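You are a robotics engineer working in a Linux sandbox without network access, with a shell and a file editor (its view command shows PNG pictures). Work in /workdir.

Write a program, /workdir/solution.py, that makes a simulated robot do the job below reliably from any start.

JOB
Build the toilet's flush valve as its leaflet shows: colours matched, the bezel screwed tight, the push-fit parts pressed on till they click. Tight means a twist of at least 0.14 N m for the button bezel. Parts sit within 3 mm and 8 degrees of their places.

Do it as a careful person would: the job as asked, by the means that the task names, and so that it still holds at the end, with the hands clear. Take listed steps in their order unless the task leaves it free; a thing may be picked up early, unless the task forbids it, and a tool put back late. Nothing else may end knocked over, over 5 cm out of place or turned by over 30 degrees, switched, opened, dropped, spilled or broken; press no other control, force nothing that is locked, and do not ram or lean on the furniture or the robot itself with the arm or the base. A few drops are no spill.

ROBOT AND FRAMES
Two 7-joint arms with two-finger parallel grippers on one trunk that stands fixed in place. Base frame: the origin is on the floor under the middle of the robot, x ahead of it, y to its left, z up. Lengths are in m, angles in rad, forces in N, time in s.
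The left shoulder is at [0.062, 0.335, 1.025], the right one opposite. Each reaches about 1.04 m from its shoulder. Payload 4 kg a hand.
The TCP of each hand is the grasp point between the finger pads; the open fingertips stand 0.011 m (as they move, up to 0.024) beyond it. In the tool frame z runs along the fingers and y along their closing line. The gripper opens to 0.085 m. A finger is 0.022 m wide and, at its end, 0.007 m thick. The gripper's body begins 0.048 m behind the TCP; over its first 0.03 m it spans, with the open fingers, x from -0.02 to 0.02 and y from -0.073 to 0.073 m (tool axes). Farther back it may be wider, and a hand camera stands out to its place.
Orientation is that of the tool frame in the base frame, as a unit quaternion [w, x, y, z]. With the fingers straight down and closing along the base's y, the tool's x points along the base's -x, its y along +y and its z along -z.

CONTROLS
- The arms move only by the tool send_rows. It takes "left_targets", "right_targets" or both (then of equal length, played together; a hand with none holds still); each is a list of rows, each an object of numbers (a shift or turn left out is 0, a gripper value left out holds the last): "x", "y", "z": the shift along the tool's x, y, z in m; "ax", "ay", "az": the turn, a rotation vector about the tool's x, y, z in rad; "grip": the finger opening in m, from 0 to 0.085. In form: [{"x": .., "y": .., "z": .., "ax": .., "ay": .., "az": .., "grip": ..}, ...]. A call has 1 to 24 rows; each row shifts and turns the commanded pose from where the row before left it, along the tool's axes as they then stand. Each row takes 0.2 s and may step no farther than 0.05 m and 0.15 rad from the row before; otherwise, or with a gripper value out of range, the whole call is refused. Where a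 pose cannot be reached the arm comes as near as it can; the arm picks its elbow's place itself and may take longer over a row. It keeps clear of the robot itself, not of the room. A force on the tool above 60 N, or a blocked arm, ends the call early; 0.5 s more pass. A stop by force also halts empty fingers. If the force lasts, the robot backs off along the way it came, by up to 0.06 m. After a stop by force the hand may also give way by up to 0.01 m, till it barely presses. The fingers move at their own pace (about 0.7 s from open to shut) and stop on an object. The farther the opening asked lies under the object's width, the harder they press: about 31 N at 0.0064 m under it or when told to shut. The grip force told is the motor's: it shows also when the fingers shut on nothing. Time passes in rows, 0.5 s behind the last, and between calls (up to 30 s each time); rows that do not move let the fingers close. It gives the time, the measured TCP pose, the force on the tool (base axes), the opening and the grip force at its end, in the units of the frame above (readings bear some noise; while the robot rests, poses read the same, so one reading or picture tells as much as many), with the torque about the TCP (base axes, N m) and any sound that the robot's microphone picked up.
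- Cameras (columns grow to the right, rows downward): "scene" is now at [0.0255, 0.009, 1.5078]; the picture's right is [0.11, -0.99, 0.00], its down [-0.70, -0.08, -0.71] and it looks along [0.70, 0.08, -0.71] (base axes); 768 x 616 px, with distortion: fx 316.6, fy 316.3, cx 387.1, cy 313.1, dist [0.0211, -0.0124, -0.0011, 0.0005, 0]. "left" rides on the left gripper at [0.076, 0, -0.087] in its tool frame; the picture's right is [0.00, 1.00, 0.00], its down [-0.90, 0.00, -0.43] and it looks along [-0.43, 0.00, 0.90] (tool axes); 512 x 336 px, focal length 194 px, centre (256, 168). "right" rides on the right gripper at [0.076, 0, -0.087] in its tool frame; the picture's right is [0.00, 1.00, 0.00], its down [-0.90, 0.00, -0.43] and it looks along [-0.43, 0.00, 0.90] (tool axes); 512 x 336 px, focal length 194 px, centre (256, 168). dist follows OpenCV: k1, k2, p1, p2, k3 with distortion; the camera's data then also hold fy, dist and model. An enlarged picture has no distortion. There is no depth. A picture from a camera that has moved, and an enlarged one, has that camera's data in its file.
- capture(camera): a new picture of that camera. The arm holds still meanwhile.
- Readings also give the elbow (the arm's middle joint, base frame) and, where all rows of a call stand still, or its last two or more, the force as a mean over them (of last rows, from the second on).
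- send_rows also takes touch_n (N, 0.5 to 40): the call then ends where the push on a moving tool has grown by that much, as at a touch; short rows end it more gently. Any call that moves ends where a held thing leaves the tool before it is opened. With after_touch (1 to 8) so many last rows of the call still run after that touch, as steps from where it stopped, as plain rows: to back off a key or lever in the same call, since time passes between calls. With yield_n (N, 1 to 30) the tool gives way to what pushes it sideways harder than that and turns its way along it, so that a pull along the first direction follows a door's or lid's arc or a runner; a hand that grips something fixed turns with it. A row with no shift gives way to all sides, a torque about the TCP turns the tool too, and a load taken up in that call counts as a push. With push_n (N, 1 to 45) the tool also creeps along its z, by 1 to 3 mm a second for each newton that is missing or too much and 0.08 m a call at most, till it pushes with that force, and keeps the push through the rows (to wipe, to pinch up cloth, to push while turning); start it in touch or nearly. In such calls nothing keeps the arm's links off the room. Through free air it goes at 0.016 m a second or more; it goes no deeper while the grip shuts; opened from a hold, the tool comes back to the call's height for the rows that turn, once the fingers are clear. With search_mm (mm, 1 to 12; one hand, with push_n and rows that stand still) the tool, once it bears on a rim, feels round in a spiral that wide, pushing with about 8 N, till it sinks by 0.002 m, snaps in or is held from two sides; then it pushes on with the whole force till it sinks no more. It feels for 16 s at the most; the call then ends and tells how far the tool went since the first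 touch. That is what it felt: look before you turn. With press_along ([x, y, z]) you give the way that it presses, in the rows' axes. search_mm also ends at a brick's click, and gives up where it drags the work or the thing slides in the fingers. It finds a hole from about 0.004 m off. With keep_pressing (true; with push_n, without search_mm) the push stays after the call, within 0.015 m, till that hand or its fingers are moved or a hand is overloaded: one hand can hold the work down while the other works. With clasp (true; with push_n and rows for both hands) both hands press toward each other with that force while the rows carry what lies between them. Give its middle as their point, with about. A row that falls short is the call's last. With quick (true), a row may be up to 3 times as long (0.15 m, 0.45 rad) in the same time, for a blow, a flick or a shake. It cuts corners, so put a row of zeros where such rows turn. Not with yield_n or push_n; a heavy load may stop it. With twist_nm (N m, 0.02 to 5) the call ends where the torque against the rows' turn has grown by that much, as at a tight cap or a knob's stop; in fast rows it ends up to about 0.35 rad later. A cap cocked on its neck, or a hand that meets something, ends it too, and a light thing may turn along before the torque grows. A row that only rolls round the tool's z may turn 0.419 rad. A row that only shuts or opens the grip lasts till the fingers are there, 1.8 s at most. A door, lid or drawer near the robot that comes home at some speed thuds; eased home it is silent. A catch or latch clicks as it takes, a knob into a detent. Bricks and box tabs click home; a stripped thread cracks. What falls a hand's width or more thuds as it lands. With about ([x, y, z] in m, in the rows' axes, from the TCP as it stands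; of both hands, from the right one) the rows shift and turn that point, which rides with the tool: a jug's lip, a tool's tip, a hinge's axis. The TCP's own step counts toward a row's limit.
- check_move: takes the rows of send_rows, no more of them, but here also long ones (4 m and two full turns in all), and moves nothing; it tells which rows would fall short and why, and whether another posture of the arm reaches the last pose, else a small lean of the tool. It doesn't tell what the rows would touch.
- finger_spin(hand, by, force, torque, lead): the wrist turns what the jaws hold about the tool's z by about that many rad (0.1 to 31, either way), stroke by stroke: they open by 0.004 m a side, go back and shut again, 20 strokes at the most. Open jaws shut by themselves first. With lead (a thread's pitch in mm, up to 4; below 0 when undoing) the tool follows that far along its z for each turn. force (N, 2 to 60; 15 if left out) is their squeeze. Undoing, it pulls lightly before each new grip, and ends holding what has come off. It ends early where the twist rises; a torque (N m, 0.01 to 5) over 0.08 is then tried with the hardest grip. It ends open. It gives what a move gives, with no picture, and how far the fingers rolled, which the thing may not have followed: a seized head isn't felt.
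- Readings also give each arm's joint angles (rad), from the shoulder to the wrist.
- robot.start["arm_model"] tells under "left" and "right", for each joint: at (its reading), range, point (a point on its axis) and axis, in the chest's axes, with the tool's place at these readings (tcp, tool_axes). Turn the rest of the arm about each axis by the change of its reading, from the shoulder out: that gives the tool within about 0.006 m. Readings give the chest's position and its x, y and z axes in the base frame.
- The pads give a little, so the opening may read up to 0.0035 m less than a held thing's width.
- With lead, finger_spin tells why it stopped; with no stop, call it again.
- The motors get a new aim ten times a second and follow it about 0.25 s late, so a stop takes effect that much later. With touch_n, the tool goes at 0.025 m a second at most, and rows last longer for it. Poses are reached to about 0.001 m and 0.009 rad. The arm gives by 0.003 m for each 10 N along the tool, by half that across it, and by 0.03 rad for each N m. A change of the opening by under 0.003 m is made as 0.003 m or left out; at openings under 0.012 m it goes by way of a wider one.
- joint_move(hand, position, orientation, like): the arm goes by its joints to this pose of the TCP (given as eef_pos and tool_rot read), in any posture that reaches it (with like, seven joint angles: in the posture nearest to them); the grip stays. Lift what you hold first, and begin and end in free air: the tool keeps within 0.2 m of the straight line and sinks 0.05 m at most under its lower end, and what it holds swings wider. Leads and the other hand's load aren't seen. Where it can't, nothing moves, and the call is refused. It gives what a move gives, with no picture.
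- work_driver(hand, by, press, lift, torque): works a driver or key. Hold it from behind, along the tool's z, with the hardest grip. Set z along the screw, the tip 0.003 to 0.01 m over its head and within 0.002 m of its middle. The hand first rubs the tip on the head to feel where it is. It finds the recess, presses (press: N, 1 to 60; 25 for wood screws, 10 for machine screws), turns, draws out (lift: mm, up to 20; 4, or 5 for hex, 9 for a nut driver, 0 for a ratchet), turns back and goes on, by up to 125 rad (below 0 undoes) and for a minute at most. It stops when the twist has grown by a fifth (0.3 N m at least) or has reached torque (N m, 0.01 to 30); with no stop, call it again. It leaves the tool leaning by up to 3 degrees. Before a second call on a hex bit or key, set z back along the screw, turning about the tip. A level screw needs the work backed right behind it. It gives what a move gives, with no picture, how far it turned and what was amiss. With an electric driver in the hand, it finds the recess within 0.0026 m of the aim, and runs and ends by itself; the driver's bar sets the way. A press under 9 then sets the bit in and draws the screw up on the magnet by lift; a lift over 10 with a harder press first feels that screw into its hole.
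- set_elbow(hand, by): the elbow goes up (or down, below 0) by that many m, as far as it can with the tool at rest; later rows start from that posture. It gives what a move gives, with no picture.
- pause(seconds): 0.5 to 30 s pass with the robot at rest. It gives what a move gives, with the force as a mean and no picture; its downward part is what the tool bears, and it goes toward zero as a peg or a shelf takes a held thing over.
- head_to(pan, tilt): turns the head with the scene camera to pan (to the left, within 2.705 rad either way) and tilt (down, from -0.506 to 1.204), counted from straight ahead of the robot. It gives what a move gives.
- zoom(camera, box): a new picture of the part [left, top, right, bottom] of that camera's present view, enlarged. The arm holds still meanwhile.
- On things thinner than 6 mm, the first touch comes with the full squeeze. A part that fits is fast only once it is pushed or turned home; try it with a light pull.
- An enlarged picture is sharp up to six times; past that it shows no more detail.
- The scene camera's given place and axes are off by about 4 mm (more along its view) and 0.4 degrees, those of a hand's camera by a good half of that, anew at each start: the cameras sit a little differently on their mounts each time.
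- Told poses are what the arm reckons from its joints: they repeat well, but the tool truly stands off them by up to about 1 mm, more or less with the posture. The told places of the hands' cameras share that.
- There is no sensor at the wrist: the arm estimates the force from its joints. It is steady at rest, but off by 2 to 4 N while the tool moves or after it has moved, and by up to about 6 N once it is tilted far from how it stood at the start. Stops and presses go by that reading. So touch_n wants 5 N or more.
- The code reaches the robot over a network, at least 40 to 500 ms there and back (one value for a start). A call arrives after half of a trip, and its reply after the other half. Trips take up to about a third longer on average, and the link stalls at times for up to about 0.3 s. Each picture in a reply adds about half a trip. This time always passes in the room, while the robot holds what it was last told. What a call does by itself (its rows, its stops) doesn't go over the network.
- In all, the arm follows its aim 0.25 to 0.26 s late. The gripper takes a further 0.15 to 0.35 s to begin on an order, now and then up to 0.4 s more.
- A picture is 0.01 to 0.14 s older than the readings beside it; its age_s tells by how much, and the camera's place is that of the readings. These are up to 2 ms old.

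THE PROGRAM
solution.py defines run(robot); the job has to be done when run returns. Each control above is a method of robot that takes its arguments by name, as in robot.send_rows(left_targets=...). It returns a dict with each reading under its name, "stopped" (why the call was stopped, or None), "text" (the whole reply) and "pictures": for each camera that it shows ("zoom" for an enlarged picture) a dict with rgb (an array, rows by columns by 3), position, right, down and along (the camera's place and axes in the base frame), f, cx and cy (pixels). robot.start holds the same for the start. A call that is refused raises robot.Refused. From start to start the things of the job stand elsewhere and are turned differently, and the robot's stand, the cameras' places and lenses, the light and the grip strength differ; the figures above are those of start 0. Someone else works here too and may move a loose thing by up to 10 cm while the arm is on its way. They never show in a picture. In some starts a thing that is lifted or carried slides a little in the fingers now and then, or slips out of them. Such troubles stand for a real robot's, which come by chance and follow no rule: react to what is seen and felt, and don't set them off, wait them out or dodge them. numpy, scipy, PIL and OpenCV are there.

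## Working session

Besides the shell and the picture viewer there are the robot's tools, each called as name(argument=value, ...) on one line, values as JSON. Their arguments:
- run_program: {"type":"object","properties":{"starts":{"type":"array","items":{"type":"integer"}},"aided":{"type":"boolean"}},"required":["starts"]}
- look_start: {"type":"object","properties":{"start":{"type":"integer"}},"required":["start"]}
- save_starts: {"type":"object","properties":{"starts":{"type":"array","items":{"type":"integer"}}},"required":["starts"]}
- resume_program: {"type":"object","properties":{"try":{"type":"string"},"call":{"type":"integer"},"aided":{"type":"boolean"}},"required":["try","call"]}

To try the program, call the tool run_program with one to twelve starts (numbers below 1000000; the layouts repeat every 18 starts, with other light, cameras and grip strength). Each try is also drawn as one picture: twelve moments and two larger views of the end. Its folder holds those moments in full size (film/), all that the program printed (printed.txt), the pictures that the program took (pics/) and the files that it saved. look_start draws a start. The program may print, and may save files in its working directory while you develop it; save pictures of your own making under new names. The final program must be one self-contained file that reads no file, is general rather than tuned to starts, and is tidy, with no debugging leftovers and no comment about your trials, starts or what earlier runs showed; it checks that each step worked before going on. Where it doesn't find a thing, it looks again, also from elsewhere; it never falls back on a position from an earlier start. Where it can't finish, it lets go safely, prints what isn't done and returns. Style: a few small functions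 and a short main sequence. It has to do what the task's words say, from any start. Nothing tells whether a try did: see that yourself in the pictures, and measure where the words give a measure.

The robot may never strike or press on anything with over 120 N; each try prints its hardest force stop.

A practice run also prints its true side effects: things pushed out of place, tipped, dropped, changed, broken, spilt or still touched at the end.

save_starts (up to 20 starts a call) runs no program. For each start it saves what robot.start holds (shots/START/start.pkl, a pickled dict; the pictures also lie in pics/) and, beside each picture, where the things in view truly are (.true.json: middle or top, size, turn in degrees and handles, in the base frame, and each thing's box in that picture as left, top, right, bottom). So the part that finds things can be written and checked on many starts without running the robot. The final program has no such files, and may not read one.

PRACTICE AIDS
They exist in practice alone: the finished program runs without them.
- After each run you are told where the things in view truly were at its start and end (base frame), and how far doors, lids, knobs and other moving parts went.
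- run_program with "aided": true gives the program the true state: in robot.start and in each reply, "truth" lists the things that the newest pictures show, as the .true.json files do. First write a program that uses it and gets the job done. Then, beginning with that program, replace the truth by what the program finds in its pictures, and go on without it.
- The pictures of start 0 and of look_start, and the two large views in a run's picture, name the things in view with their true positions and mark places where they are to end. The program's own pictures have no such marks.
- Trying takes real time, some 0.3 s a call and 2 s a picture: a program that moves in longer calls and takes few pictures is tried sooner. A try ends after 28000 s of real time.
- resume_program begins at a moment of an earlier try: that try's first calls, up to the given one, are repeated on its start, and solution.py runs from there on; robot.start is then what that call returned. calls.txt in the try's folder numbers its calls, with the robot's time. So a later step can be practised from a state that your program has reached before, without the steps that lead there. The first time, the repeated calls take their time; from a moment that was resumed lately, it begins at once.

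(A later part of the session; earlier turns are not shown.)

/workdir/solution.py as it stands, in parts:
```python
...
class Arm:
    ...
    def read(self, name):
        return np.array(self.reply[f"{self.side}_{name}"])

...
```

```bash
cd /workdir && cat dev/p/30_hand.py dev/p/40_arm.py dev/p/50_terrain.py
```

```text
# ------------------------------------------------------------------------------------ the hand

def fingertip(opening):
    """How far the fingertips stand beyond the TCP."""
    return np.sqrt(0.0568 ** 2 - (opening / 2 - 0.00544) ** 2) - 0.032


def hand_blocks(opening):
    """The hand at that opening, in the tool frame."""
    y, z = opening / 2 / MM, fingertip(opening) / MM
    middle = (y + 25 + 62) / 2
    finger = [((-11, y, z - 38), (11, y + 7.5, z)), ((-8, y + 7, z - 44), (8, y + 13.5, z - 6)),
              ((-14, y, z - 52), (14, y + 20, z - 36)), ((-14, y + 15, z - 60), (14, max(y + 33, middle - 6), z - 41)),
              ((-14, y + 19, z - 76), (14, max(y + 31, middle + 7), z - 56)), ((-14, 30, z - 103), (14, 70, z - 74)),
              ((-19, min(y + 1, y / 2 + 8), z - 70), (19, y + 13, z - 52))]
    mirrored = [((x0, -y1, z0), (x1, -y0, z1)) for (x0, y0, z0), (x1, y1, z1) in finger]
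    body = [((-19, -32, -102), (19, 32, -48)), ((-38, -24, -200), (38, 24, -100)), ((-26, -38, -200), (26, 38, -100)),
            ((-53, -18, -121), (-30, 18, -81)), ((60, -14, -120), (100, 14, -90)), ((30, -47, -167), (81, 47, -135)),
            ((-45, -45, -360), (45, 45, -200))]
    return [Block(None, *corners) for corners in finger + mirrored + body]


def hand_cloud(width, opening):
    """Points on the hand, all the way from that opening till it grips that width."""
    pads = [block.skin(4 * MM)[0] for block in hand_blocks(width)[0:14:7]]
    rest = [block.skin(5 * MM if block.high[2] > -0.02 else 11 * MM) for block in hand_blocks(opening)]
    grown = [points + out * 3 * MM * (points[:, 2:] < -0.025) for points, out in rest]
    return np.concatenate(pads + grown).astype(np.float32)


@dataclass
class Grasp:
    """The tool's pose in a part's frame, the width that it grips and how poor a hold that is."""
    tool: np.ndarray
    width: float
    flaw: float


@cache
def grasps(name):
    """All sound ways to hold a part, with the closing line across its axis."""
    body, found = Thing(SHAPES[name], frame()).cloud(2 * MM), []
    for rank, (bottom, top, width) in enumerate(GRIPS[name]):
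        tip, blocks = fingertip(width * MM), hand_blocks((width + 1) * MM)
        band = np.outer(np.arange(bottom + 0.25, top, 0.5) * MM, UP)
        for lean in np.arange(-2.4, 2.41, 0.15):
            corner = np.clip(-np.sin(lean) / 0.55, -1, 1)
            heights = np.linspace(bottom - 2, top - 3, 7) + 5 * (abs(lean) > 1.6)
            on_pad = [(8 * corner, 2), (7 * corner, 4.5), (0, 9), (-7 * corner, 2.5)]
            for (x, back), height in itertools.product(on_pad, heights):
                tool = frame(UP * height * MM - aim(0, lean) @ [x * MM, 0, tip - back * MM], aim(0, lean))
                x, _, z = local(tool, band).T
                depth = np.min([11 * MM - abs(x), tip - z, z - tip + 34 * MM], 0)
                held = 0.5 * ramp(depth, 0, 3 * MM).sum()
                inside = local(tool, body)
                inside = np.concatenate([inside, inside[inside[:, 2] < -0.01] - 5 * MM * UP])
                if held >= 3.5 and not any(block.holds(inside).any() for block in blocks):
                    found.append(Grasp(tool, width * MM, 3 * rank + 6 * max(0, 1 - held / min(top - bottom, 16)) ** 2))
    return found


# ------------------------------------------------------------------------------------- the arm

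class Arm:
    """One arm with its gripper and camera."""
    UPPER, LOWER, WRIST = 0.4208, 0.3143, 0.3095

    def __init__(self, robot, side):
        self.robot, self.side, self.sign = robot, side, 1 if side == "left" else -1
        self.shoulder = np.array([0.062, 0.335 * self.sign, 1.025])
        self.reply, self.mount = robot.pause(seconds=0.5), np.eye(4)
        self.load, self.width, self.clicked = None, 0.0, False  # the held part in the tool's frame, and its width
        whole = View(robot.capture(camera=side)["pictures"][side], self.mount, None)
        self.camera, self.lens, self.size = np.linalg.inv(self.pose) @ whole.told, whole.lens, whole.size
        self.rest = self.with_eye_at([0.36, 0.42 * self.sign, 1.28], aim(0, 0.5))

    def read(self, name):
        return np.array(self.reply[f"{self.side}_{name}"])

    @property
    def pose(self):
        return frame(self.read("eef_pos"), Rotation.from_quat(np.roll(self.read("tool_rot"), -1)).as_matrix())

    @property
    def opening(self):
        return float(np.clip(self.read("width"), 0, 0.085))

    @property
    def held(self):
        return self.load.at(self.pose @ self.load.pose)

    def cloud(self):
        """Points on the hand and its load, in the tool's frame."""
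        load = [self.load.cloud(3 * MM)] if self.load else []
        return np.concatenate([hand_cloud(self.opening, self.opening), *load], dtype=np.float32)

    def wrist(self, poses):
        return poses[..., :3, 3] - self.WRIST * poses[..., :3, 2] - self.shoulder

    def strain(self, poses):
        """How near each pose is to the arm's limits: 0 in comfort, over 1 out of reach."""
        shape, poses = poses.shape[:-2], poses.reshape(-1, 4, 4)
        wrist = self.wrist(poses)
        far = np.linalg.norm(wrist, axis=-1)
        fold = np.clip((far ** 2 + self.LOWER ** 2 - self.UPPER ** 2) / (2 * far * self.LOWER), -1, 1)
        slope = np.arccos(wrist[:, 2] / far) + np.arccos(fold)
        tool = turn(np.outer(slope, [0, -1, 0])) @ turn(np.outer(-heading(wrist), UP)) @ poses[:, :3, :3]
        swing, bend, roll = heading(tool[:, :, 2]), np.arccos(tool[:, 2, 2].clip(-1, 1)), heading(tool[:, 2] * [1, -1, 0])
        twist = wrap(heading(poses[:, :3, 1] @ turn(-UP * np.pi / 2)) - heading(wrist))
        return np.max([(far - 0.64) / 0.06, (0.38 - far) / 0.06, (bend - 1.7) / 0.25, (0.6 - bend) / 0.3,
                       (abs(swing) - 1.2) / 0.8, (np.maximum(abs(roll), abs(twist)) - 2.1) / 0.7, 0 * far], 0).reshape(shape)

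    def in_reach(self, pose):
        """The pose, shifted level toward or from the shoulder as far as it takes to reach it."""
        wrist = self.wrist(pose)
        near, far = np.sqrt(np.maximum(np.array([0.35, 0.695]) ** 2 - wrist[2] ** 2, 0))
        wrist[2] = 0
        return shifted(pose, unit(wrist) * np.clip(np.linalg.norm(wrist), near, far) - wrist)

    def way(self, goals, step):
        """Poses in short steps from the present one through the goals, the wrist unwinding on the way."""
        poses = [self.pose, *goals]
        stops = np.array([[*pose[:3, 3], *aim_angles(pose[:3, :3])] for pose in poses])
        unwound = heading(self.wrist(np.array(poses)))
        unwound[0] -= self.sign * self.read("joint angles")[6]
        stops[:, 3] = unwound + wrap(stops[:, 3] - unwound)
        way = [stops[0]]
        for here, there in zip(stops, stops[1:]):
            count = max(np.linalg.norm((there - here)[:3]) / step, np.abs(there - here)[3:].sum() / 0.14)
            way.extend(np.linspace(here, there, int(count) + 2)[1:])
        return np.array([frame(stop[:3], aim(*stop[3:])) for stop in way])

    def send(self, rows, **options):
        """Plays rows; tells whether they ran to their end."""
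        for start in range(0, len(rows), 24):
            self.reply = self.robot.send_rows(**{f"{self.side}_targets": rows[start:start + 24]}, **options)
            self.clicked |= bool(re.search(r"heard:.*(snap|click)", self.reply["text"]))
            if self.reply["stopped"]:
                return False
        return True

    def follow(self, poses, **options):
        steps = np.linalg.inv(poses[:-1]) @ poses[1:]
        steps = np.hstack([steps[:, :3, 3], Rotation.from_matrix(steps[:, :3, :3]).as_rotvec()])
        return self.send([dict(zip(("x", "y", "z", "ax", "ay", "az"), step)) for step in steps.tolist()], **options)

    def move(self, *goals, step=0.04, **options):
        return self.follow(self.way(goals, step), **options)

    def go(self, *goals, step=0.04):
        if not self.move(*goals, step=step) or np.linalg.norm((self.pose - goals[-1])[:3, 3]) > 12 * MM:
            raise Trouble(f"the {self.side} arm did not get there: {self.reply['stopped'] or 'out of reach'}")

    def lower(self, goal, force=6.0):
        """Sinks gently to the goal or to a touch; gives how far over the goal it ends."""
        self.move(raised(goal, min(12 * MM, self.pose[2, 3] - goal[2, 3])), goal, step=3 * MM, touch_n=force)
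        return self.pose[2, 3] - goal[2, 3]

    def press(self, force):
        """Pushes straight down with that force, and eases off again."""
        goal = raised(self.pose, -(force + 8) * MM)
        if self.move(goal, step=2 * MM, touch_n=force):
            self.move(raised(self.pose, self.pose[2, 3] - goal[2, 3]))

    def feel(self):
        """Feels round for the mouth of what the load bears on, and eases off again."""
        self.send([{}] * 4, push_n=10, search_mm=3, press_along=(-self.pose[2, :3]).tolist())
        self.move(raised(self.pose, 8 * MM))

    def grip(self, opening):
        self.send([{"grip": float(np.clip(opening, 0, 0.085))}])

    def close_on(self, part, width):
        self.grip(width - 8 * MM)
        self.load, self.width = part.at(np.linalg.inv(self.pose) @ part.pose), width
        self.check_grip()

    def check_grip(self):
        if not -4.5 * MM < self.opening - self.width < 3 * MM:
            self.load = None
            raise Trouble("the fingers do not hold it")

    def let_go(self):
        self.grip(self.width + PLAY)
        self.load = None

    def with_eye_at(self, eye, axes):
        return frame(eye - axes @ self.camera[:3, 3], axes)

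    def vantage(self, target, distance, spin, slant):
        """A comfortable pose that shows target; the hand is spun, and slants outward about as much as asked."""
        out = heading(target - self.shoulder)
        slants = np.linspace(-0.3, 0.9, 25)
        poses = np.array([self.with_eye_at(target - distance * axes @ [-0.17, 0, 0.985], axes) for axes in
                          turn(np.outer(slants, [np.sin(out), -np.cos(out), 0])) @ aim(out + spin, 0)])
        return poses[np.argmin(abs(slants - slant) + 3 * self.strain(poses))]

    def zoom(self, middle, height):
        self.reply = self.robot.pause(seconds=0.5)
        half = self.size / 2 * np.clip(height / self.size[1], 1 / 6, 1)
        middle = np.clip(middle, half, self.size - half)
        picture = self.robot.zoom(camera=self.side, box=[*map(float, middle - half), *map(float, middle + half)])
        return View(picture["pictures"]["zoom"], self.mount, Thing(hand_blocks(self.opening), self.pose))

    def look(self, points, margin=10 * MM):
        """An enlarged picture of these points."""
        points = local(self.pose @ self.camera, points) @ self.lens.T
        depths = np.maximum(points[:, 2:], 0.05)
        pixels, margin = points[:, :2] / depths, margin * self.lens[0, 0] / depths
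        low, high = np.clip([(pixels - margin).min(0), (pixels + margin).max(0)], 0, self.size)
        return self.zoom((low + high) / 2, max((high - low) / self.size) * self.size[1])

    def see_load(self, view, slack):
        """Measures how the load sits between the pads."""
        axis, across = self.held.pose[:3, 2], self.pose[:3, 1]
        axes = np.transpose([unit(np.cross(across, axis)), across, axis])
        keyed = len(self.load.shapes) > 2
        held = locate(self.held, [view], np.array([4, 1, 6, 1, 10, 8 * keyed]) * slack, axes)
        self.load = held.at(np.linalg.inv(self.pose) @ held.pose)
        return likeness(held, [view])

    def overview(self):
        """A wide picture of what lies beyond the fingers."""
        return self.zoom(self.size * [0.5, 0], 0.59 * self.size[1])


# ------------------------------------------------------------------------------------ planning

class Terrain:
    """How high things stand at each spot of a millimetre grid, and how near it is to things of unknown height."""
    LOW, SHAPE = np.array([0.15, -0.75], np.float32), (850, 1500)
    MARGINS = [(1, 0.5), (2.5, 1.5), (6, 2.5), (12, 4)]  # sideways and upward, mm
    WEIGHTS = np.array([10, 1.5, 0.8, 0.5])

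    def __init__(self, floor, unknown, things):
        self.floor, points = floor, np.concatenate([thing.cloud(0.9 * MM) for thing in things])
        self.ground = np.float32(floor + 35 * MM * (unknown.ravel() > 12))
        np.maximum.at(self.ground, self.cells(points), np.float32(points[:, 2]))
        self.maps = np.stack([*(cv2.dilate(self.ground.reshape(self.SHAPE), disc(sideways)) + upward * MM
                                for sideways, upward in self.MARGINS), unknown], -1).reshape(-1, 5)

    @classmethod
    def cells(cls, points):
        i, j = (np.clip(((points[..., k] - cls.LOW[k]) / MM).astype(np.int32), 0, cls.SHAPE[k] - 1) for k in (0, 1))
        return i * cls.SHAPE[1] + j

    @classmethod
    def room(cls, free):
        """How far (mm) each spot is from the nearest that is not free."""
        return cv2.distanceTransform(np.uint8(free).reshape(cls.SHAPE), cv2.DIST_L2, 3)

    @classmethod
    def unknown(cls, known, foreign):
        """How deep (mm) each spot lies in a margin round the foreign things, or well beyond the known ones."""
        bare, beyond = np.ones((2, *cls.SHAPE), np.uint8)
        bare.flat[cls.cells(foreign)] = 0
        spots = np.divmod(cls.cells(np.concatenate([known, known * [0, 1, 1]])), cls.SHAPE[1])
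        cv2.fillConvexPoly(beyond, cv2.convexHull(np.transpose(spots[::-1])), 0)
        beyond[:cls.cells(known).min() // cls.SHAPE[1]] = 0
        return np.maximum(cls.room(cls.room(bare) < 13), np.clip(cls.room(beyond) / 8 - 7, 0, 12))

    def depths(self, poses, cloud):
        """For each pose of a cloud: how far it dips under each margin and, last, into the unknown."""
        found = []
        for batch in np.array_split(np.float32(poses), len(poses) // 50 + 1):
            points = cloud @ batch[:, :3, :3].transpose(0, 2, 1) + batch[:, None, :3, 3]
            *heights, unknown = np.moveaxis(self.maps.take(self.cells(points), 0), -1, 0)
            dips = [height - points[..., 2] for height in heights] + [unknown * (points[..., 2] < self.floor + 0.3)]
            found.append(np.transpose([dip.max(1) for dip in dips]))
        return np.concatenate(found)

    def crowding(self, poses, cloud):
        """For each pose of a cloud: 0 when well clear of everything, about 2 for a near miss, over 10 for a hit."""
        depths = self.depths(poses, cloud)
        return (ramp(depths[:, :4], 0, MM) @ self.WEIGHTS + np.maximum(depths[:, 0], 0) / MM
                + 6 * np.sqrt(depths[:, 4] / 12))

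    def roomy_spots(self, tray):
        """The two spots on a tray's floor that lie farthest from everything, and from each other."""
        spots = carry(tray.pose, tray.shapes[0].skin(4 * MM)[0] * [1, 1, 0] + 4 * MM * UP)
        room = self.room(self.ground < spots[0, 2] + 3 * MM).flat[self.cells(spots)]
        best = spots[room.argmax()]
        return best, spots[np.minimum(room, np.linalg.norm(spots - best, axis=1) / (2 * MM)).argmax()]

    def settled(self, thing):
        """The thing at rest on what lies under it, if that is near."""
        cloud = thing.cloud(2 * MM)
        lowest = cloud[cloud[:, 2] < cloud[:, 2].min() + MM]
        drop = np.median(self.ground[self.cells(lowest)]) - cloud[:, 2].min()
        return thing.at(shifted(thing.pose, UP * drop * (-5 * MM < drop < 7 * MM)))


SPINS = np.array([frame(axes=turn(UP * angle)) for angle in np.radians(np.arange(0, 360, 10))])


@dataclass
class Plan:
    """An arm, a grasp, the tool's pose in the part's frame and, if it can't go straight to its seat, a stopover."""
    cost: float
    arm: Arm
    grasp: Grasp
    tool: np.ndarray
    stopover: np.ndarray


def efforts(arms, options, pose, terrain, rise):
    """The cost of holding a part at that pose and of lifting it by rise, for each arm, grasp and spin."""
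    tools = pose @ SPINS @ np.array([grasp.tool for grasp in options])[:, None]
    widths, slant = np.array([[grasp.width] for grasp in options]), np.arccos(-tools[..., 2, 2].clip(-1, 1))
    strain = np.array([np.maximum(arm.strain(tools), arm.strain(raised(tools, rise))) for arm in arms])
    sound = (strain < 1) & (slant < 1.3) & (abs(tools[..., 2, 1]) < 0.15)
    costs = np.where(sound, 4 * strain ** 2 + slant ** 4 + 0.5 * slant ** 2, np.inf)
    for width in np.unique(widths):
        chosen = sound.any(0) & (widths == width)
        costs[:, chosen] += terrain.crowding(tools[chosen], hand_cloud(width, width + PLAY))
    return costs + [[grasp.flaw / 2] for grasp in options]


def best_plan(arms, name, taking, putting, stopover=None):
    """The cheapest grasp for both ends of a carry. Only the head's turn about its axis matters."""
    costs = taking + (putting if name == "head" else putting.min(-1, keepdims=True))
    arm, grasp, spin = np.unravel_index(costs.argmin(), costs.shape)
    grasp = grasps(name)[grasp]
    return Plan(costs.min(), arms[arm], grasp, SPINS[spin] @ grasp.tool, stopover)
```

```bash
cd /workdir && cat dev/p/60_bench.py dev/p/70_steps.py dev/debug.py
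```

```text
# ----------------------------------------------------------------------------------- the bench

class Bench:
    """The arms and all that stands on the counter, as last seen."""

    def __init__(self, robot):
        self.arms = [Arm(robot, side) for side in ("left", "right")]
        self.todo, self.built, self.loose, self.trays = list(STEPS), {}, {}, []
        self.floor = self.unknown = None

    def things(self, *without):
        return [thing for thing in (*self.built.values(), *self.loose.values())
                if not any(thing is other for other in without)]

    def terrain(self, *without):
        return Terrain(self.floor, self.unknown, self.trays + self.things(*without))

    def seat(self, step):
        """The step's part at its place."""
        onto, jig = self.built[step.onto].pose, self.built["jig"].pose
        return Thing(SHAPES[step.part], frame(carry(onto, np.array(step.seat) * MM), jig[:3, :3]))

    def move_jig(self, jig):
        """Takes note of the jig's new place; what is built on it goes along."""
        change = jig.pose @ np.linalg.inv(self.built["jig"].pose)
        self.built = {name: thing.at(change @ thing.pose) for name, thing in self.built.items()}

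    def sweep(self):
        """Wide pictures of the whole counter. The hands stay high and end at rest."""
        views, rows = [], itertools.cycle([(0.42, 0.45), (0.56, 0.3), (0.67, 0.35)])
        for arm in self.arms:
            arm.grip(0.085)
            for y, (x, lean) in zip(np.arange(0.03, 0.52, 0.06), rows):
                arm.go(arm.with_eye_at([x, y * arm.sign, 1.27], aim(0, lean)))
                views.append(arm.overview())
            arm.go(arm.rest)
            next(rows)
        return views

    def get_acquainted(self):
        """Finds the jig, calibrates both hand cameras on it and takes stock."""
        for arm in self.arms:
            arm.go(raised(arm.pose, max(1.17 - arm.pose[2, 3], 0)))
        for arm in self.arms[::-1]:
            arm.go(arm.with_eye_at([0.44, 0.33 * arm.sign, 1.28], aim(0, 0.5)))
        views, fits = self.sweep(), []
        survey = Survey(views)
        jig = survey.find_standing(JIG, survey.counter(), range(0, 360, 3), 6)
        for arm in self.arms:
            own = [view for view in views if view.mount is arm.mount and view.holds(jig.cloud()).mean() > 0.7]
            for spin, slant in (-1.3, 0.55), (0, 0.9), (1.3, 0.55):
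                arm.go(arm.vantage(jig.middle, 0.35, spin, slant))
                own.append(arm.look(jig.cloud()[jig.cloud()[:, 2] > jig.pose[2, 3] + 22 * MM]))
            arm.go(arm.rest)
            fits.append(calibrate(jig, own).pose)
        self.built["jig"] = jig.at(frame(np.mean(fits, 0)[:3, 3], turn(UP * heading(np.mean(fits, 0)[:3, 0]))))
        self.floor = self.built["jig"].pose[2, 3]
        self.take_stock(views)

    def take_stock(self, views):
        """Finds the trays and the loose parts in the views, and where foreign things stand."""
        survey, self.loose = Survey(views, self.built.values()), {}
        self.trays = [survey.find_standing(shapes, self.floor, range(-90, 90, 3), 0) for shapes in TRAYS]
        for step in sorted(self.todo, key=lambda step: -len(Thing(SHAPES[step.part], frame()).cloud())):
            likely, part = survey.find_part(step.part, self.floor, self.things())
            if likely > 0.25:
                self.loose[step] = survey.right_way_round(step.part, part)
        known, standing = self.trays + self.things(), [*self.trays, self.built["jig"]]
        foreign = Survey(views, known).foreign(standing, self.floor)
        foreign = foreign[foreign[:, 0] > min(tray.cloud()[:, 0].min() for tray in self.trays)]
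        self.unknown = Terrain.unknown(np.concatenate([thing.cloud() for thing in known]), foreign)
        bare = Terrain(self.floor, self.unknown, standing)
        self.loose = {step: bare.settled(part) for step, part in self.loose.items()}

    def plan(self, step):
        """The best way to carry a step's part to its seat, or first to a spot from where that is easier."""
        name, part, terrain = step.part, self.loose[step], self.terrain(self.loose[step])
        seat = raised(self.seat(step).pose, step.slides * MM)
        putting = efforts(self.arms, grasps(name), seat, terrain, (step.mouth - step.slides + 30) * MM)
        taking = efforts(self.arms, grasps(name), part.pose, terrain, 0.06)
        direct = best_plan(self.arms, name, taking, putting)
        plans = [(direct.cost, direct)]
        for stopover in self.stopovers(name, part, terrain) if direct.cost > 10 else ():
            there = efforts(self.arms, grasps(name), stopover, terrain, 0.06)
            plan = best_plan(self.arms, name, taking, there, stopover)
            plans.append((plan.cost + best_plan(self.arms, name, there, putting).cost / 2 + 2, plan))
        cost, plan = min(plans, key=first)
        if not np.isfinite(cost):
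            raise Trouble("it is out of reach")
        return plan

    def stopovers(self, name, part, terrain):
        """Poses in which a part may be set down in a tray: standing if it has a foot, lying if it does not stand."""
        yaws = [turn(UP * yaw) for yaw in np.radians(np.arange(0, 360, 45))]
        standing = yaws if name == "head" else [] if "rod" in name else yaws[:1]
        lying = [] if standing and tilt(part.pose) < 0.5 else [yaw @ turn([0, np.pi / 2, 0]) for yaw in yaws]
        spots = itertools.chain(*map(terrain.roomy_spots, self.trays))
        return [shifted(resting(SHAPES[name], axes, 0).pose, spot) for spot in spots for axes in standing + lying]

    def travel(self, arm, goal):
        """Goes to a pose by the lowest way that leads over everything, the other hand being at rest."""
        for other in self.arms:
            if other is not arm and np.linalg.norm((other.pose - other.rest)[:3, 3]) > 0.02:
                self.cross(other, other.rest)
        self.cross(arm, goal)
        if arm.load:
            arm.check_grip()

    def cross(self, arm, goal):
        terrain, cloud, routes = self.terrain(), arm.cloud(), []
        for rise in np.arange(0, 0.3, 0.02):
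            height = max(arm.pose[2, 3], goal[2, 3]) + rise
            up, down = ([arm.in_reach(raised(pose, share * (height - pose[2, 3]))) for share in (0.4, 0.7, 1)]
                        for pose in (arm.pose, goal))
            stops = [*up, *down[::-1], goal]
            way = arm.way(stops, 0.01)
            level = raised(way[way[:, 2, 3] > height - 1e-4], -15 * MM)
            routes.append((terrain.crowding(way, cloud).max() + terrain.crowding(level, cloud).max()
                           + 4 * arm.strain(way).max() ** 2 + 8 * rise, stops))
        arm.go(*min(routes, key=first)[1])


# ----------------------------------------------------------------------------------- the steps

def clear_over(terrain, poses, cloud, least):
    """The poses, raised till the cloud is well over everything, and by least at least."""
    return raised(poses, np.maximum(terrain.depths(poses, cloud)[:, 3] + 8 * MM, least))


def look_over(bench, step, plan, gap):
    """Hovers over a loose part and measures where it is."""
    arm, part = plan.arm, bench.loose[step]
    cloud = hand_cloud(plan.grasp.width, plan.grasp.width + PLAY)
    bench.travel(arm, arm.in_reach(raised(clear_over(bench.terrain(), (part.pose @ plan.tool)[None], cloud, 0)[0], gap)))
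    arm.grip(plan.grasp.width + PLAY)
    view, screens = arm.look(part.cloud(), 14 * MM), bench.things(part)
    lean = 4 if tilt(part.pose) < 0.1 else 10
    found = locate(part, [view], [7, 7, 2, lean, lean, 10 * (step.part == "head")], part.pose[:3, :3], screens)
    if likeness(found, [view], screens) < 0.3:
        raise Trouble("it is not where it was seen")
    bench.loose[step] = found


def take(bench, step):
    """Takes up a step's part. Gives the plan by which it is held."""
    for gap in 0.05, 0:
        plan = bench.plan(step)
        look_over(bench, step, plan, gap)
    arm, part = plan.arm, bench.loose[step]
    goal = part.pose @ plan.tool
    arm.go(raised(goal, arm.pose[2, 3] - goal[2, 3] - 3 * MM))
    if arm.lower(goal) > 2.5 * MM:
        arm.go(raised(arm.pose, 0.04))
        raise Trouble("something is in the fingers' way")
    try:
        arm.close_on(part, plan.grasp.width)
    except Trouble:
        arm.let_go()
        raise
    finally:
        del bench.loose[step]
        arm.go(raised(arm.pose, 0.035), step=0.01)
    return plan


def best_pose(bench, arm, step, pose, rise):
    """The pose, spun about the part's axis, in which the load is best put there."""
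    hold = np.linalg.inv(arm.load.pose)
    costs = efforts([arm], [Grasp(hold, arm.width, 0)], pose, bench.terrain(), rise)[0, 0]
    costs += 0.1 * Rotation.from_matrix((np.linalg.inv(arm.pose) @ pose @ SPINS @ hold)[:, :3, :3]).magnitude()
    spin = 0 if step.part == "head" else costs.argmin()
    if not np.isfinite(costs[spin]):
        raise Trouble("it sits badly in the fingers")
    return SPINS[spin]


def viewpoint(bench, arm, tool, target, least):
    """A pose over and beside the tool's from which the camera sees most of the target past the hand's load."""
    aside = np.arange(-0.06, 0.061, 0.015)
    poses = np.array([shifted(tool, way) for way in np.outer(aside, unit(np.cross(tool[:3, 1], UP)))])
    poses = [arm.in_reach(pose) for pose in clear_over(bench.terrain(), poses, arm.cloud(), least)]
    seen = []
    for pose in poses:
        screens = [Thing(hand_blocks(arm.opening), pose), *bench.things(target[0])]
        screens += [arm.load.at(pose @ arm.load.pose)] if arm.load else []
        points, _ = target[0].edges((pose @ arm.camera)[:3, 3], screens)
        seen.append(np.sum(np.exp(-np.linalg.norm(points - target[1], axis=1) / 0.015)))
    far = np.linalg.norm(np.array(poses)[:, :3, 3] - tool[:3, 3], axis=1)
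    return poses[np.argmax(np.log(np.array(seen) + 0.1) - far / 0.08)]


def line_up(bench, arm, step):
    """Measures the load and what it goes onto in the same pictures. Gives the tool's pose with the part seated."""
    def seated():
        return bench.seat(step).pose @ spin @ np.linalg.inv(arm.load.pose)

    def spun():
        return best_pose(bench, arm, step, raised(bench.seat(step).pose, step.slides * MM),
                         (step.mouth - step.slides + 15) * MM)

    spin, jig = spun(), bench.built["jig"]
    top = max(thing.cloud()[:, 2].max() for thing in bench.built.values())
    lowest = carry(seated(), arm.cloud())[:, 2].min()
    bench.travel(arm, viewpoint(bench, arm, seated(), (jig, jig.middle), top - lowest + 0.02))
    view = arm.look(np.concatenate([arm.held.cloud(), jig.cloud()[jig.cloud()[:, 2] > bench.floor + 22 * MM]]))
    if arm.see_load(view, 1.5) < 0.25:
        raise Trouble("it does not show between the fingers")
    screens = [arm.held, *bench.things(jig)]
    jig = locate(jig, [view], [10, 10, 0, 0, 0, 5], screens=screens)
    if likeness(jig, [view], screens) < 0.2:
        raise Trouble("the jig is not where it was seen")
    bench.move_jig(jig)
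    spin = spun()
    for _ in range(3):
        onto, mouth = bench.built[step.onto], bench.seat(step).pose[:3, 3] + UP * step.mouth * MM
        bench.travel(arm, viewpoint(bench, arm, seated(), (onto, mouth), (step.mouth + 10) * MM))
        reach = np.linalg.norm(arm.load.cloud()[:, :2] - arm.load.middle[:2], axis=1).max()
        near = onto.cloud()[np.linalg.norm(onto.cloud() - mouth, axis=1) < max(arm.width * 0.7, 0.02)]
        view = arm.look(np.concatenate([arm.held.cloud(), near]), 6 * MM)
        arm.see_load(view, 0.6)
        keyed = step.onto == "head"
        bench.built[step.onto] = locate(onto, [view], [3, 3, 0.5, 0, 0, 10 * keyed],
                                        screens=[arm.held, *bench.things(onto)])
        if tilt(arm.held.pose) < 0.05:
            break
    return seated()


def slide_on(bench, arm, step, seated):
    """Lowers the load into or over the mouth, trying round it where it does not enter."""
    dip = bench.terrain().depths(seated[None], hand_cloud(arm.width, arm.width + PLAY))[0, 2]
    goal = raised(seated, np.clip(dip + 2 * MM, MM, step.slides * MM) if step.slides else -2 * MM)
    bench.travel(arm, raised(seated, (step.mouth + 10) * MM))
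    for miss in [np.zeros(3), *ring(1.2 * MM, 0, np.arange(6) * np.pi / 3)] if step.slides else [np.zeros(3)]:
        for rise in 7, 4.5, 2:
            arm.go(raised(shifted(seated, miss), (step.mouth + rise) * MM))
        arm.lower(shifted(goal, miss))
        if arm.pose[2, 3] - seated[2, 3] > (step.mouth - 3) * MM and not step.slides:
            arm.feel()
            arm.lower(frame([*arm.pose[:2, 3], goal[2, 3]], goal[:3, :3]))
        arm.check_grip()
        if arm.pose[2, 3] - seated[2, 3] < (step.mouth - 3) * MM:
            return
    arm.go(raised(arm.pose, 0.015))
    raise Trouble("it does not enter")


def withdraw(bench, arm):
    """Raises the open hand straight up, till it is over what it held."""
    arm.go(clear_over(bench.terrain(), arm.pose[None], arm.cloud(), 0.02)[0], step=0.015)


def press_on_top(bench, step, part):
    """Presses a part home with the fingertips on its top."""
    tip, top = fingertip(step.fingers * MM), local(part.pose, part.cloud(2 * MM))[:, 2].max()
    leans = np.arange(-0.9, 0.91, 0.1)
    options = [Grasp(frame(UP * (top + 5 * MM) - aim(0, lean) @ [-11 * MM * np.clip(lean / 0.1, -1, 1), 0, tip],
                           aim(0, lean)), step.fingers * MM, 2 * abs(lean)) for lean in leans]
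    costs = efforts(bench.arms, options, part.pose, bench.terrain(part), 0.02)
    arm, grasp, spin = np.unravel_index(costs.argmin(), costs.shape)
    arm, goal = bench.arms[arm], part.pose @ SPINS[spin] @ options[grasp].tool
    bench.travel(arm, clear_over(bench.terrain(), goal[None], arm.cloud(), 0.02)[0])
    arm.grip(step.fingers * MM)
    arm.go(raised(goal, 8 * MM))
    arm.lower(raised(goal, -8 * MM))
    arm.clicked = False
    for force in 0.7 * step.click, step.click:
        if not arm.clicked:
            arm.press(force)
    withdraw(bench, arm)
    return arm


def put(bench, arm, step):
    """Puts the load on its seat and presses it home."""
    arm.clicked = False
    slide_on(bench, arm, step, line_up(bench, arm, step))
    if step.click and not arm.clicked:
        arm.press(min(step.click, 14))
    arm.let_go()
    bench.built[step.name] = part = bench.seat(step)
    withdraw(bench, arm)
    if step.click and not arm.clicked:
        arm = press_on_top(bench, step, part)
        if not arm.clicked:
            raise Trouble("it does not click")
    view = arm.look(part.cloud())
    found = locate(part, [view], [2, 2, 1, 0, 0, 12 * (step.part == "head")], screens=bench.things(part))
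    if likeness(found, [view], bench.things(part)) < 0.2:
        raise Trouble("it is not at its seat")
    bench.built[step.name] = found


def set_down(bench, arm, step, stopover):
    """Leaves the load in a tray."""
    goal = stopover @ best_pose(bench, arm, step, stopover, 0.03) @ np.linalg.inv(arm.load.pose)
    bench.travel(arm, clear_over(bench.terrain(), goal[None], arm.cloud(), 0.02)[0])
    arm.lower(goal)
    bench.loose[step] = arm.load.at(stopover)
    arm.let_go()
    withdraw(bench, arm)


def screw(bench):
    """Turns the bezel clockwise, stroke by stroke, till it is tight."""
    bezel = bench.built["bezel"]
    tight = raised(bezel.pose, -6 * MM)
    costs = efforts(bench.arms, grasps("bezel"), tight, bench.terrain(bezel), 0.04)
    costs = np.max([np.roll(costs, shift, -1) for shift in range(9)], 0)
    arm, grasp, spin = np.unravel_index(costs.argmin(), costs.shape)
    arm, grasp = bench.arms[arm], grasps("bezel")[grasp]
    stroke = np.array([tight @ SPINS[spin - k] @ grasp.tool for k in range(9)])
    bench.travel(arm, raised(stroke[0], 0.035))
    arm.grip(grasp.width + PLAY)
    arm.lower(stroke[0])
    for count in range(24):
        arm.close_on(bezel, grasp.width)
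        ran = arm.move(*raised(stroke[1:], -np.linspace(1, 2, 8) * MM), twist_nm=0.3)
        arm.let_go()
        if not ran:
            break
        arm.go(*stroke[7::-1])
    bench.built["bezel"] = bezel.at(tight)
    withdraw(bench, arm)


def do(bench, step):
    for _ in range(3):
        plan = take(bench, step)
        if plan.stopover is None:
            put(bench, plan.arm, step)
            if step.part == "bezel":
                screw(bench)
            return
        set_down(bench, plan.arm, step, plan.stopover)


def run(robot):
    bench = Bench(robot)
    bench.get_acquainted()
    while bench.todo:
        do(bench, bench.todo[0])
        bench.todo.pop(0)
    for arm in bench.arms:
        bench.cross(arm, arm.rest)


import pickle, time, sys, traceback
LOG = []; TAG = ['']; TRUTH = {}; B = [None]; OUT = open('log.txt', 'w')
NAMES={'washer':'seal washer','piston':'lift piston','cage':'valve cage','head':'valve head','bezel':'button bezel','blue rod':'blue push rod','green rod':'green push rod','large button':'large flush button','small button':'small flush button','blue float':'blue float','green float':'green float','stop':'float stop','tube':'overflow tube','funnel':'overflow funnel'}
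np.set_printoptions(suppress=True, linewidth=200)
def say(*a): print(*a, file=OUT, flush=True)
def caller(depth=2):
    f = sys._getframe(depth); names = []
    while f and len(names) < 4:
        if f.f_code.co_name not in ('send', '_send', 'follow', '_follow', 'move', 'go', '<genexpr>', '<listcomp>', '<lambda>', 'w', 'zoom', 'look'): names.append(f.f_code.co_name)
        f = f.f_back
    return names
_View = View.__init__
def _init(self, picture, mount, hand):
    _View(self, picture, mount, hand)
    if hand is None: return
    f = sys._getframe(1); arm = f.f_locals['self']
    self.index = len(LOG); self.truth = f.f_locals['picture'].get('truth')
    d = dict(picture, tool=hand.pose, hand=arm.side, width=arm.opening, kind=caller(), truth=self.truth, mount=mount.copy(), tag=TAG[0], time=arm.reply['time_s'], fits=[])
    d['rgb'] = cv2.imencode('.jpg', picture['rgb'], [1, 97])[1] if len(LOG) >= 24 else picture['rgb']
    LOG.append(d)
View.__init__ = _init
def extra(r):
    return ' | '.join(l for l in r['text'].split('\n') if l and not any(l.startswith(a) for a in ('left_', 'right_', 'chest', 'head pan', 'time_s')))
def kind(thing): return next((k for k, v in SHAPES.items() if v is thing.shapes), 'jig' if thing.shapes is JIG else '?')
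def versus(thing, truth):
    k = kind(thing); ts = [t for t in truth or [] if t['name'] == NAMES.get(k, 'flush valve outlet')]
    if not ts: return ''
    h = local(thing.pose, thing.cloud(MM))[:, 2].max(); c = carry(thing.pose, [0, 0, h / 2]); t = min(ts, key=lambda t: np.linalg.norm(c - t['centre']))
    return f"err{((c - t['centre']) * 1e3).round(1)} tilt {np.degrees(tilt(thing.pose)):.1f}/{t['tilt']}" + (f" yaw {np.degrees(heading(thing.pose[:3, 0])):.1f}/{t['yaw']}" if k in ('head', 'jig') else '')
_locate = locate
def locate(guess, views, spans, axes=np.eye(3), screens=()):
    r = _locate(guess, views, spans, axes, screens)
    if caller()[0] != 'find':
        l = likeness(r, views, screens); v = views[-1]
        LOG[v.index]['fits'].append((kind(r), guess.pose, r.pose, [(kind(s), s.pose) for s in screens]))
        say(f"    pic{v.index} {caller()[0]} {kind(r)} like {l:.2f} moved {((r.middle - guess.middle) * 1e3).round(1)} {versus(r, v.truth)}")
    return r
_send = Arm.send
def send(self, rows, **k):
    ok = _send(self, rows, **k); N[0] += 1; c = caller(); t = extra(self.reply)
    if k or not ok or 'heard' in t or c[0] == 'grip':
        say(f"    [{CALLS[0]}] t{self.reply['time_s']:.0f} {'<'.join(c[:2])} {k if k and 'press_along' not in k else ''} z{(self.pose[2, 3] - (B[0].floor or 0)) * 1e3:.1f} w{self.opening * 1e3:.1f} f{self.read('ft_force').round(1)} tq{self.read('wrist_torque')[2]:.2f} {t[:260]}")
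    return ok
Arm.send = send; N = [0]; CALLS = [0]
_follow = Arm.follow
def follow(self, poses, **k):
    ok = _follow(self, poses, **k); e = (self.pose - poses[-1])[:3, 3] * 1e3
    if ok and np.linalg.norm(e) > 4 and not k: say('    SHORT', caller()[:2], self.side, e.round(1), self.strain(poses).max().round(2), self.read('joint angles'), extra(self.reply)[:300])
    return ok
Arm.follow = follow
_plan = Bench.plan
def plan(self, step):
    p = _plan(self, step); say(f"  plan {p.cost:.1f} {p.arm.side} aim{aim_angles((self.loose[step].pose @ p.tool)[:3, :3]).round(2)} flaw {p.grasp.flaw:.1f} w{p.grasp.width} {'RELAY' if p.stopover is not None else ''}"); return p
Bench.plan = plan
_slide = slide_on
def slide_on(bench, arm, step, seated):
    say(f"  slide_on seated z{(seated[2, 3] - bench.floor) * 1e3:.1f} aim{aim_angles(seated[:3, :3]).round(2)} mouth {step.mouth}"); _slide(bench, arm, step, seated)
    say(f"  in: off {((arm.pose - seated)[:3, 3] * 1e3).round(1)}")
_do = do
def do(bench, step):
    TAG[0] = step.name; B[0] = bench; say(f"== {step.name} call {CALLS[0]} cpu {time.process_time():.0f}"); dump(bench); _do(bench, step)
def dump(b):
    STATES[CALLS[0]] = dict(todo=[STEPS.index(s) for s in b.todo], built={k: (kind(t), t.pose) for k, t in b.built.items()}, loose={STEPS.index(s): t.pose for s, t in b.loose.items()},
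        trays=[t.pose for t in b.trays], floor=b.floor, mounts=[a.mount.copy() for a in b.arms])
    STATES['unknown'] = np.uint8(np.minimum(b.unknown * 4, 255))
STATES = {}
_Bench = Bench.__init__
def _binit(self, robot): B[0] = self; self.floor = None; _Bench(self, robot)
Bench.__init__ = _binit
class Counting:
    def __init__(self, robot): self.r = robot
    def __getattr__(self, n):
        a = getattr(self.r, n)
        if n in ('start', 'Refused'): return a
        def w(**k): CALLS[0] += 1; return a(**k)
        return w
_run = run
def run(robot):
    try: _run(Counting(robot))
    except Exception: traceback.print_exc(file=OUT); print(traceback.format_exc()[-300:])
    OUT.flush(); pickle.dump(LOG, open('pics.pkl', 'wb')); pickle.dump(STATES, open('states.pkl', 'wb')); print('cpu', round(time.process_time()), 'pics', len(LOG), 'last', TAG[0])
```

```bash
cd /workdir && cat dev/p/*.py dev/debug.py > solution.py && python -c "import ast;ast.parse(open('solution.py').read())" && cat dev/lib.py && cat /tmp/v.py
```

```text
import glob,pickle,sys,time
exec(''.join(open(f).read() for f in sorted(glob.glob('/workdir/dev/p/*.py'))))
NAMES={'washer':'seal washer','piston':'lift piston','cage':'valve cage','head':'valve head','bezel':'button bezel','blue rod':'blue push rod','green rod':'green push rod','large button':'large flush button','small button':'small flush button','blue float':'blue float','green float':'green float','stop':'float stop','tube':'overflow tube','funnel':'overflow funnel'}
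def mkview(p,mount=None):
    if isinstance(p['tool'],tuple): p['tool']=frame(*p['tool'])
    v=View(p,np.eye(4) if mount is None else mount,Thing(hand_blocks(p.get('width',0.085)),p['tool'])); v.rgb=p['rgb']; return v
def draw(v,things,sc=2,screens=(),gamma=0.7,crop=None):
    im=cv2.resize((255*(v.rgb/255.)**gamma).astype(np.uint8),None,fx=sc,fy=sc,interpolation=cv2.INTER_CUBIC)
    for t in things:
        P,_=t.edges(v.eye,(v.hand,*screens))
        if len(P):
            for u in (v.pixels(P)+0.5)*sc-0.5:
                if np.abs(u).max()<1e4: cv2.circle(im,tuple((u*16).round().astype(int)),int(16*1.1),(255,0,255),-1,cv2.LINE_AA,4)
    if crop is not None:
        c=((v.pixels(things[0].cloud().mean(0))+.5)*sc); im=cv2.getRectSubPix(im,crop,(float(c[0]),float(c[1])))
    return im
def sheet(ims,cols,out='/tmp/a.png'):
    h=max(i.shape[0] for i in ims); w=max(i.shape[1] for i in ims); W=np.zeros((h*((len(ims)+cols-1)//cols),w*cols,3),np.uint8)
    for k,i in enumerate(ims): W[k//cols*h:k//cols*h+i.shape[0],k%cols*w:k%cols*w+i.shape[1]]=i
    cv2.imwrite(out,W[...,::-1])
def label(im,s): cv2.putText(im,s,(3,14),0,0.45,(0,255,255),1,cv2.LINE_AA); return im
def corners(pairs,reach=1.0):
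    """pairs: (thing, view); prints per profile corner and side the measured offsets"""
    th0=pairs[0][0]
    for si,sh in enumerate(th0.shapes):
        if not isinstance(sh,Turned): continue
        R=[]
        for th,v in pairs:
            P,A,O,C=v.match(th,reach*MM); L=local(th.pose,P)-sh.at; a=A@th.pose[:3,:3]
            r=np.hypot(L[:,0],L[:,1]); R.append(np.c_[r,L[:,2],(a[:,:2]*L[:,:2]).sum(1)/r,a[:,2],O,C])
        R=np.concatenate(R); out=[]
        for (r,z),run in zip(sh.start,sh.run):
            m=(np.abs(R[:,0]-r)<1e-6)&(np.abs(R[:,1]-z)<1e-6)
            if m.sum()>5:
                s=robust_step(R[m,2:4]*.003,R[m,4],R[m,5],.3*MM,np.zeros(2))*3
                out.append(f"({r*1e3:.1f},{z*1e3:.1f})->({r*1e3+s[0]:.2f},{z*1e3+s[1]:.2f}) n{m.sum()} c{R[m,5].mean():.2f}")
            d=R[:,:2]-[r,z]; t=d@run/(run@run); m=(t>1e-3)&(t<.999)&(np.abs(d[:,0]*run[1]-d[:,1]*run[0])<1e-9)
            if m.sum()>3: out.append(f"side({r*1e3:.1f},{z*1e3:.1f}) {np.median(R[m,4]*np.sign(R[m,2]))*1e3:+.2f} n{m.sum()} c{R[m,5].mean():.2f}")
        print('  ',sh.colour,sh.at*1e3,' | '.join(out))
np.set_printoptions(suppress=True,linewidth=170)
def loadrun(d):
    P=pickle.load(open(f'/workdir/runs/{d}/pics.pkl','rb')); T={}
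    for p in P:
        for t in p.get('truth') or []: T[t['name']+str(t['centre'])]=t
    return P,list(T.values())
exec(open('/workdir/dev/lib.py').read())
P,T=loadrun(sys.argv[1]); idx=eval(sys.argv[2])
sheet([label(P[i]['rgb'].copy(),str(i)) for i in idx],int(sys.argv[3]) if len(sys.argv)>3 else 3)
```

run_program(starts=[8,1,14], aided=true)

```text
start 8: the program ran to its end; ended at 316 s after 169 calls; force stops 0; side effects: fv cage is still touched; picture: runs/024_start8/film.png
truly, at the start (base frame, m): flush valve outlet middle [0.631, 0.126, 0.876], turned -87.0 degrees; seal washer middle [0.581, 0.323, 0.843], turned -85.0 degrees; lift piston middle [0.697, 0.389, 0.873], turned -138.0 degrees; blue float middle [0.653, -0.08, 0.85], turned 37.0 degrees; blue push rod middle [0.707, -0.317, 0.852], turned -58.0 degrees; green float middle [0.623, -0.163, 0.847], turned -92.0 degrees; green push rod middle [0.616, -0.343, 0.852], turned -83.0 degrees; valve cage middle [0.668, 0.501, 0.882], turned -85.0 degrees; valve head middle [0.566, 0.492, 0.849], turned -85.0 degrees; button bezel middle [0.595, 0.41, 0.841], turned 94.0 degrees; overflow tube middle [0.682, 0.331, 0.879], turned -85.0 degrees; overflow funnel middle [0.616, -0.221, 0.85], turned -14.0 degrees; float stop middle [0.671, -0.149, 0.838], turned -27.0 degrees; float stop middle [0.582, -0.149, 0.838], turned 51.0 degrees; large flush button middle [0.545, -0.277, 0.842], turned 21.0 degrees; small flush button middle [0.675, -0.313, 0.842], turned 75.0 degrees
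truly, at the end (base frame, m): flush valve outlet middle [0.629, 0.126, 0.876], turned -87.0 degrees; seal washer middle [0.63, 0.126, 0.86], turned -102.0 degrees; lift piston middle [0.63, 0.127, 0.904], turned -143.0 degrees; blue float middle [0.653, -0.08, 0.85], turned 37.0 degrees; blue push rod middle [0.707, -0.317, 0.852], turned -58.0 degrees; green float middle [0.623, -0.163, 0.847], turned -92.0 degrees; green push rod middle [0.616, -0.343, 0.852], turned -83.0 degrees; valve cage middle [0.625, 0.126, 0.924], turned -92.0 degrees; valve head middle [0.566, 0.492, 0.849], turned -85.0 degrees; button bezel middle [0.595, 0.41, 0.841], turned 94.0 degrees; overflow tube middle [0.682, 0.331, 0.879], turned -85.0 degrees; overflow funnel middle [0.616, -0.221, 0.85], turned -14.0 degrees; float stop middle [0.671, -0.149, 0.838], turned -27.0 degrees; float stop middle [0.582, -0.149, 0.838], turned 51.0 degrees; large flush button middle [0.545, -0.277, 0.842], turned 21.0 degrees; small flush button middle [0.675, -0.313, 0.842], turned 75.0 degrees
ep, seated)
                                                                                                                                     ~~~~~~^^^^^^^^^^^^^^^^^^^^^^^^^^
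  File "solution.py", line 1246, in slide_on
    raise Trouble("it does not enter")
<run_path>.Trouble: it does not enter

cpu 79 pics 38 last cage

start 1: the program ran to its end; ended at 317 s after 170 calls; force stops 0; side effects: fv cage is still touched; picture: runs/024_start1/film.png
truly, at the start (base frame, m): flush valve outlet middle [0.603, -0.017, 0.876], turned 100.0 degrees; seal washer middle [0.571, 0.212, 0.843], turned -93.0 degrees; lift piston middle [0.652, 0.269, 0.873], turned 178.0 degrees; blue float middle [0.669, -0.31, 0.854], turned -90.0 degrees; blue push rod middle [0.674, -0.453, 0.852], turned -166.0 degrees; green float middle [0.681, -0.185, 0.843], turned 37.0 degrees; green push rod middle [0.523, -0.268, 0.852], turned -109.0 degrees; valve cage middle [0.691, 0.386, 0.882], turned 146.0 degrees; valve head middle [0.567, 0.395, 0.849], turned 62.0 degrees; button bezel middle [0.576, 0.297, 0.841], turned -93.0 degrees; overflow tube middle [0.673, 0.206, 0.879], turned -93.0 degrees; overflow funnel middle [0.674, -0.248, 0.85], turned -90.0 degrees; float stop middle [0.561, -0.201, 0.834], turned 82.0 degrees; float stop middle [0.592, -0.288, 0.838], turned -67.0 degrees; large flush button middle [0.531, -0.386, 0.842], turned 30.0 degrees; small flush button middle [0.631, -0.353, 0.842], turned -50.0 degrees
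truly, at the end (base frame, m): flush valve outlet middle [0.6, -0.014, 0.876], turned 100.0 degrees; seal washer middle [0.6, -0.015, 0.86], turned -136.0 degrees; lift piston middle [0.601, -0.015, 0.904], turned 101.0 degrees; blue float middle [0.669, -0.31, 0.854], turned -90.0 degrees; blue push rod middle [0.674, -0.453, 0.852], turned -166.0 degrees; green float middle [0.681, -0.185, 0.843], turned 37.0 degrees; green push rod middle [0.523, -0.268, 0.852], turned -109.0 degrees; valve cage middle [0.598, -0.012, 0.924], turned 149.0 degrees; valve head middle [0.567, 0.395, 0.849], turned 62.0 degrees; button bezel middle [0.576, 0.297, 0.841], turned -93.0 degrees; overflow tube middle [0.673, 0.206, 0.879], turned -93.0 degrees; overflow funnel middle [0.674, -0.248, 0.85], turned -90.0 degrees; float stop middle [0.561, -0.201, 0.834], turned 82.0 degrees; float stop middle [0.592, -0.288, 0.838], turned -67.0 degrees; large flush button middle [0.531, -0.386, 0.842], turned 30.0 degrees; small flush button middle [0.631, -0.353, 0.842], turned -50.0 degrees
ep, seated)
                                                                                                                                     ~~~~~~^^^^^^^^^^^^^^^^^^^^^^^^^^
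  File "solution.py", line 1246, in slide_on
    raise Trouble("it does not enter")
<run_path>.Trouble: it does not enter

cpu 79 pics 38 last cage

start 14: the program ran to its end; ended at 323 s after 169 calls; force stops 0; side effects: fv cage is still touched; picture: runs/024_start14/film.png
truly, at the start (base frame, m): flush valve outlet middle [0.679, -0.079, 0.876], turned 127.0 degrees; seal washer middle [0.599, 0.167, 0.843], turned -96.0 degrees; lift piston middle [0.709, 0.241, 0.873], turned -96.0 degrees; blue float middle [0.716, -0.376, 0.854], turned -18.0 degrees; blue push rod middle [0.75, -0.483, 0.852], turned -33.0 degrees; green float middle [0.653, -0.321, 0.847], turned -10.0 degrees; green push rod middle [0.746, -0.423, 0.852], turned 156.0 degrees; valve cage middle [0.718, 0.326, 0.882], turned -96.0 degrees; valve head middle [0.616, 0.336, 0.849], turned -96.0 degrees; button bezel middle [0.608, 0.251, 0.841], turned -96.0 degrees; overflow tube middle [0.677, 0.146, 0.879], turned -39.0 degrees; overflow funnel middle [0.724, -0.298, 0.85], turned -90.0 degrees; float stop middle [0.71, -0.245, 0.834], turned 37.0 degrees; float stop middle [0.601, -0.246, 0.834], turned 157.0 degrees; large flush button middle [0.607, -0.473, 0.842], turned 165.0 degrees; small flush button middle [0.676, -0.505, 0.842], turned 167.0 degrees
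truly, at the end (base frame, m): flush valve outlet middle [0.678, -0.079, 0.876], turned 127.0 degrees; seal washer middle [0.678, -0.08, 0.86], turned -75.0 degrees; lift piston middle [0.678, -0.08, 0.904], turned -174.0 degrees; blue float middle [0.716, -0.376, 0.854], turned -18.0 degrees; blue push rod middle [0.75, -0.483, 0.852], turned -33.0 degrees; green float middle [0.653, -0.321, 0.847], turned -10.0 degrees; green push rod middle [0.746, -0.423, 0.852], turned 156.0 degrees; valve cage middle [0.675, -0.081, 0.925], turned 170.0 degrees; valve head middle [0.616, 0.336, 0.849], turned -96.0 degrees; button bezel middle [0.608, 0.251, 0.841], turned -96.0 degrees; overflow tube middle [0.677, 0.146, 0.879], turned -39.0 degrees; overflow funnel middle [0.724, -0.298, 0.85], turned -90.0 degrees; float stop middle [0.71, -0.245, 0.834], turned 37.0 degrees; float stop middle [0.601, -0.246, 0.834], turned 157.0 degrees; large flush button middle [0.607, -0.473, 0.842], turned 165.0 degrees; small flush button middle [0.676, -0.505, 0.842], turned 167.0 degrees
ep, seated)
                                                                                                                                     ~~~~~~^^^^^^^^^^^^^^^^^^^^^^^^^^
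  File "solution.py", line 1246, in slide_on
    raise Trouble("it does not enter")
<run_path>.Trouble: it does not enter

cpu 80 pics 38 last cage
```

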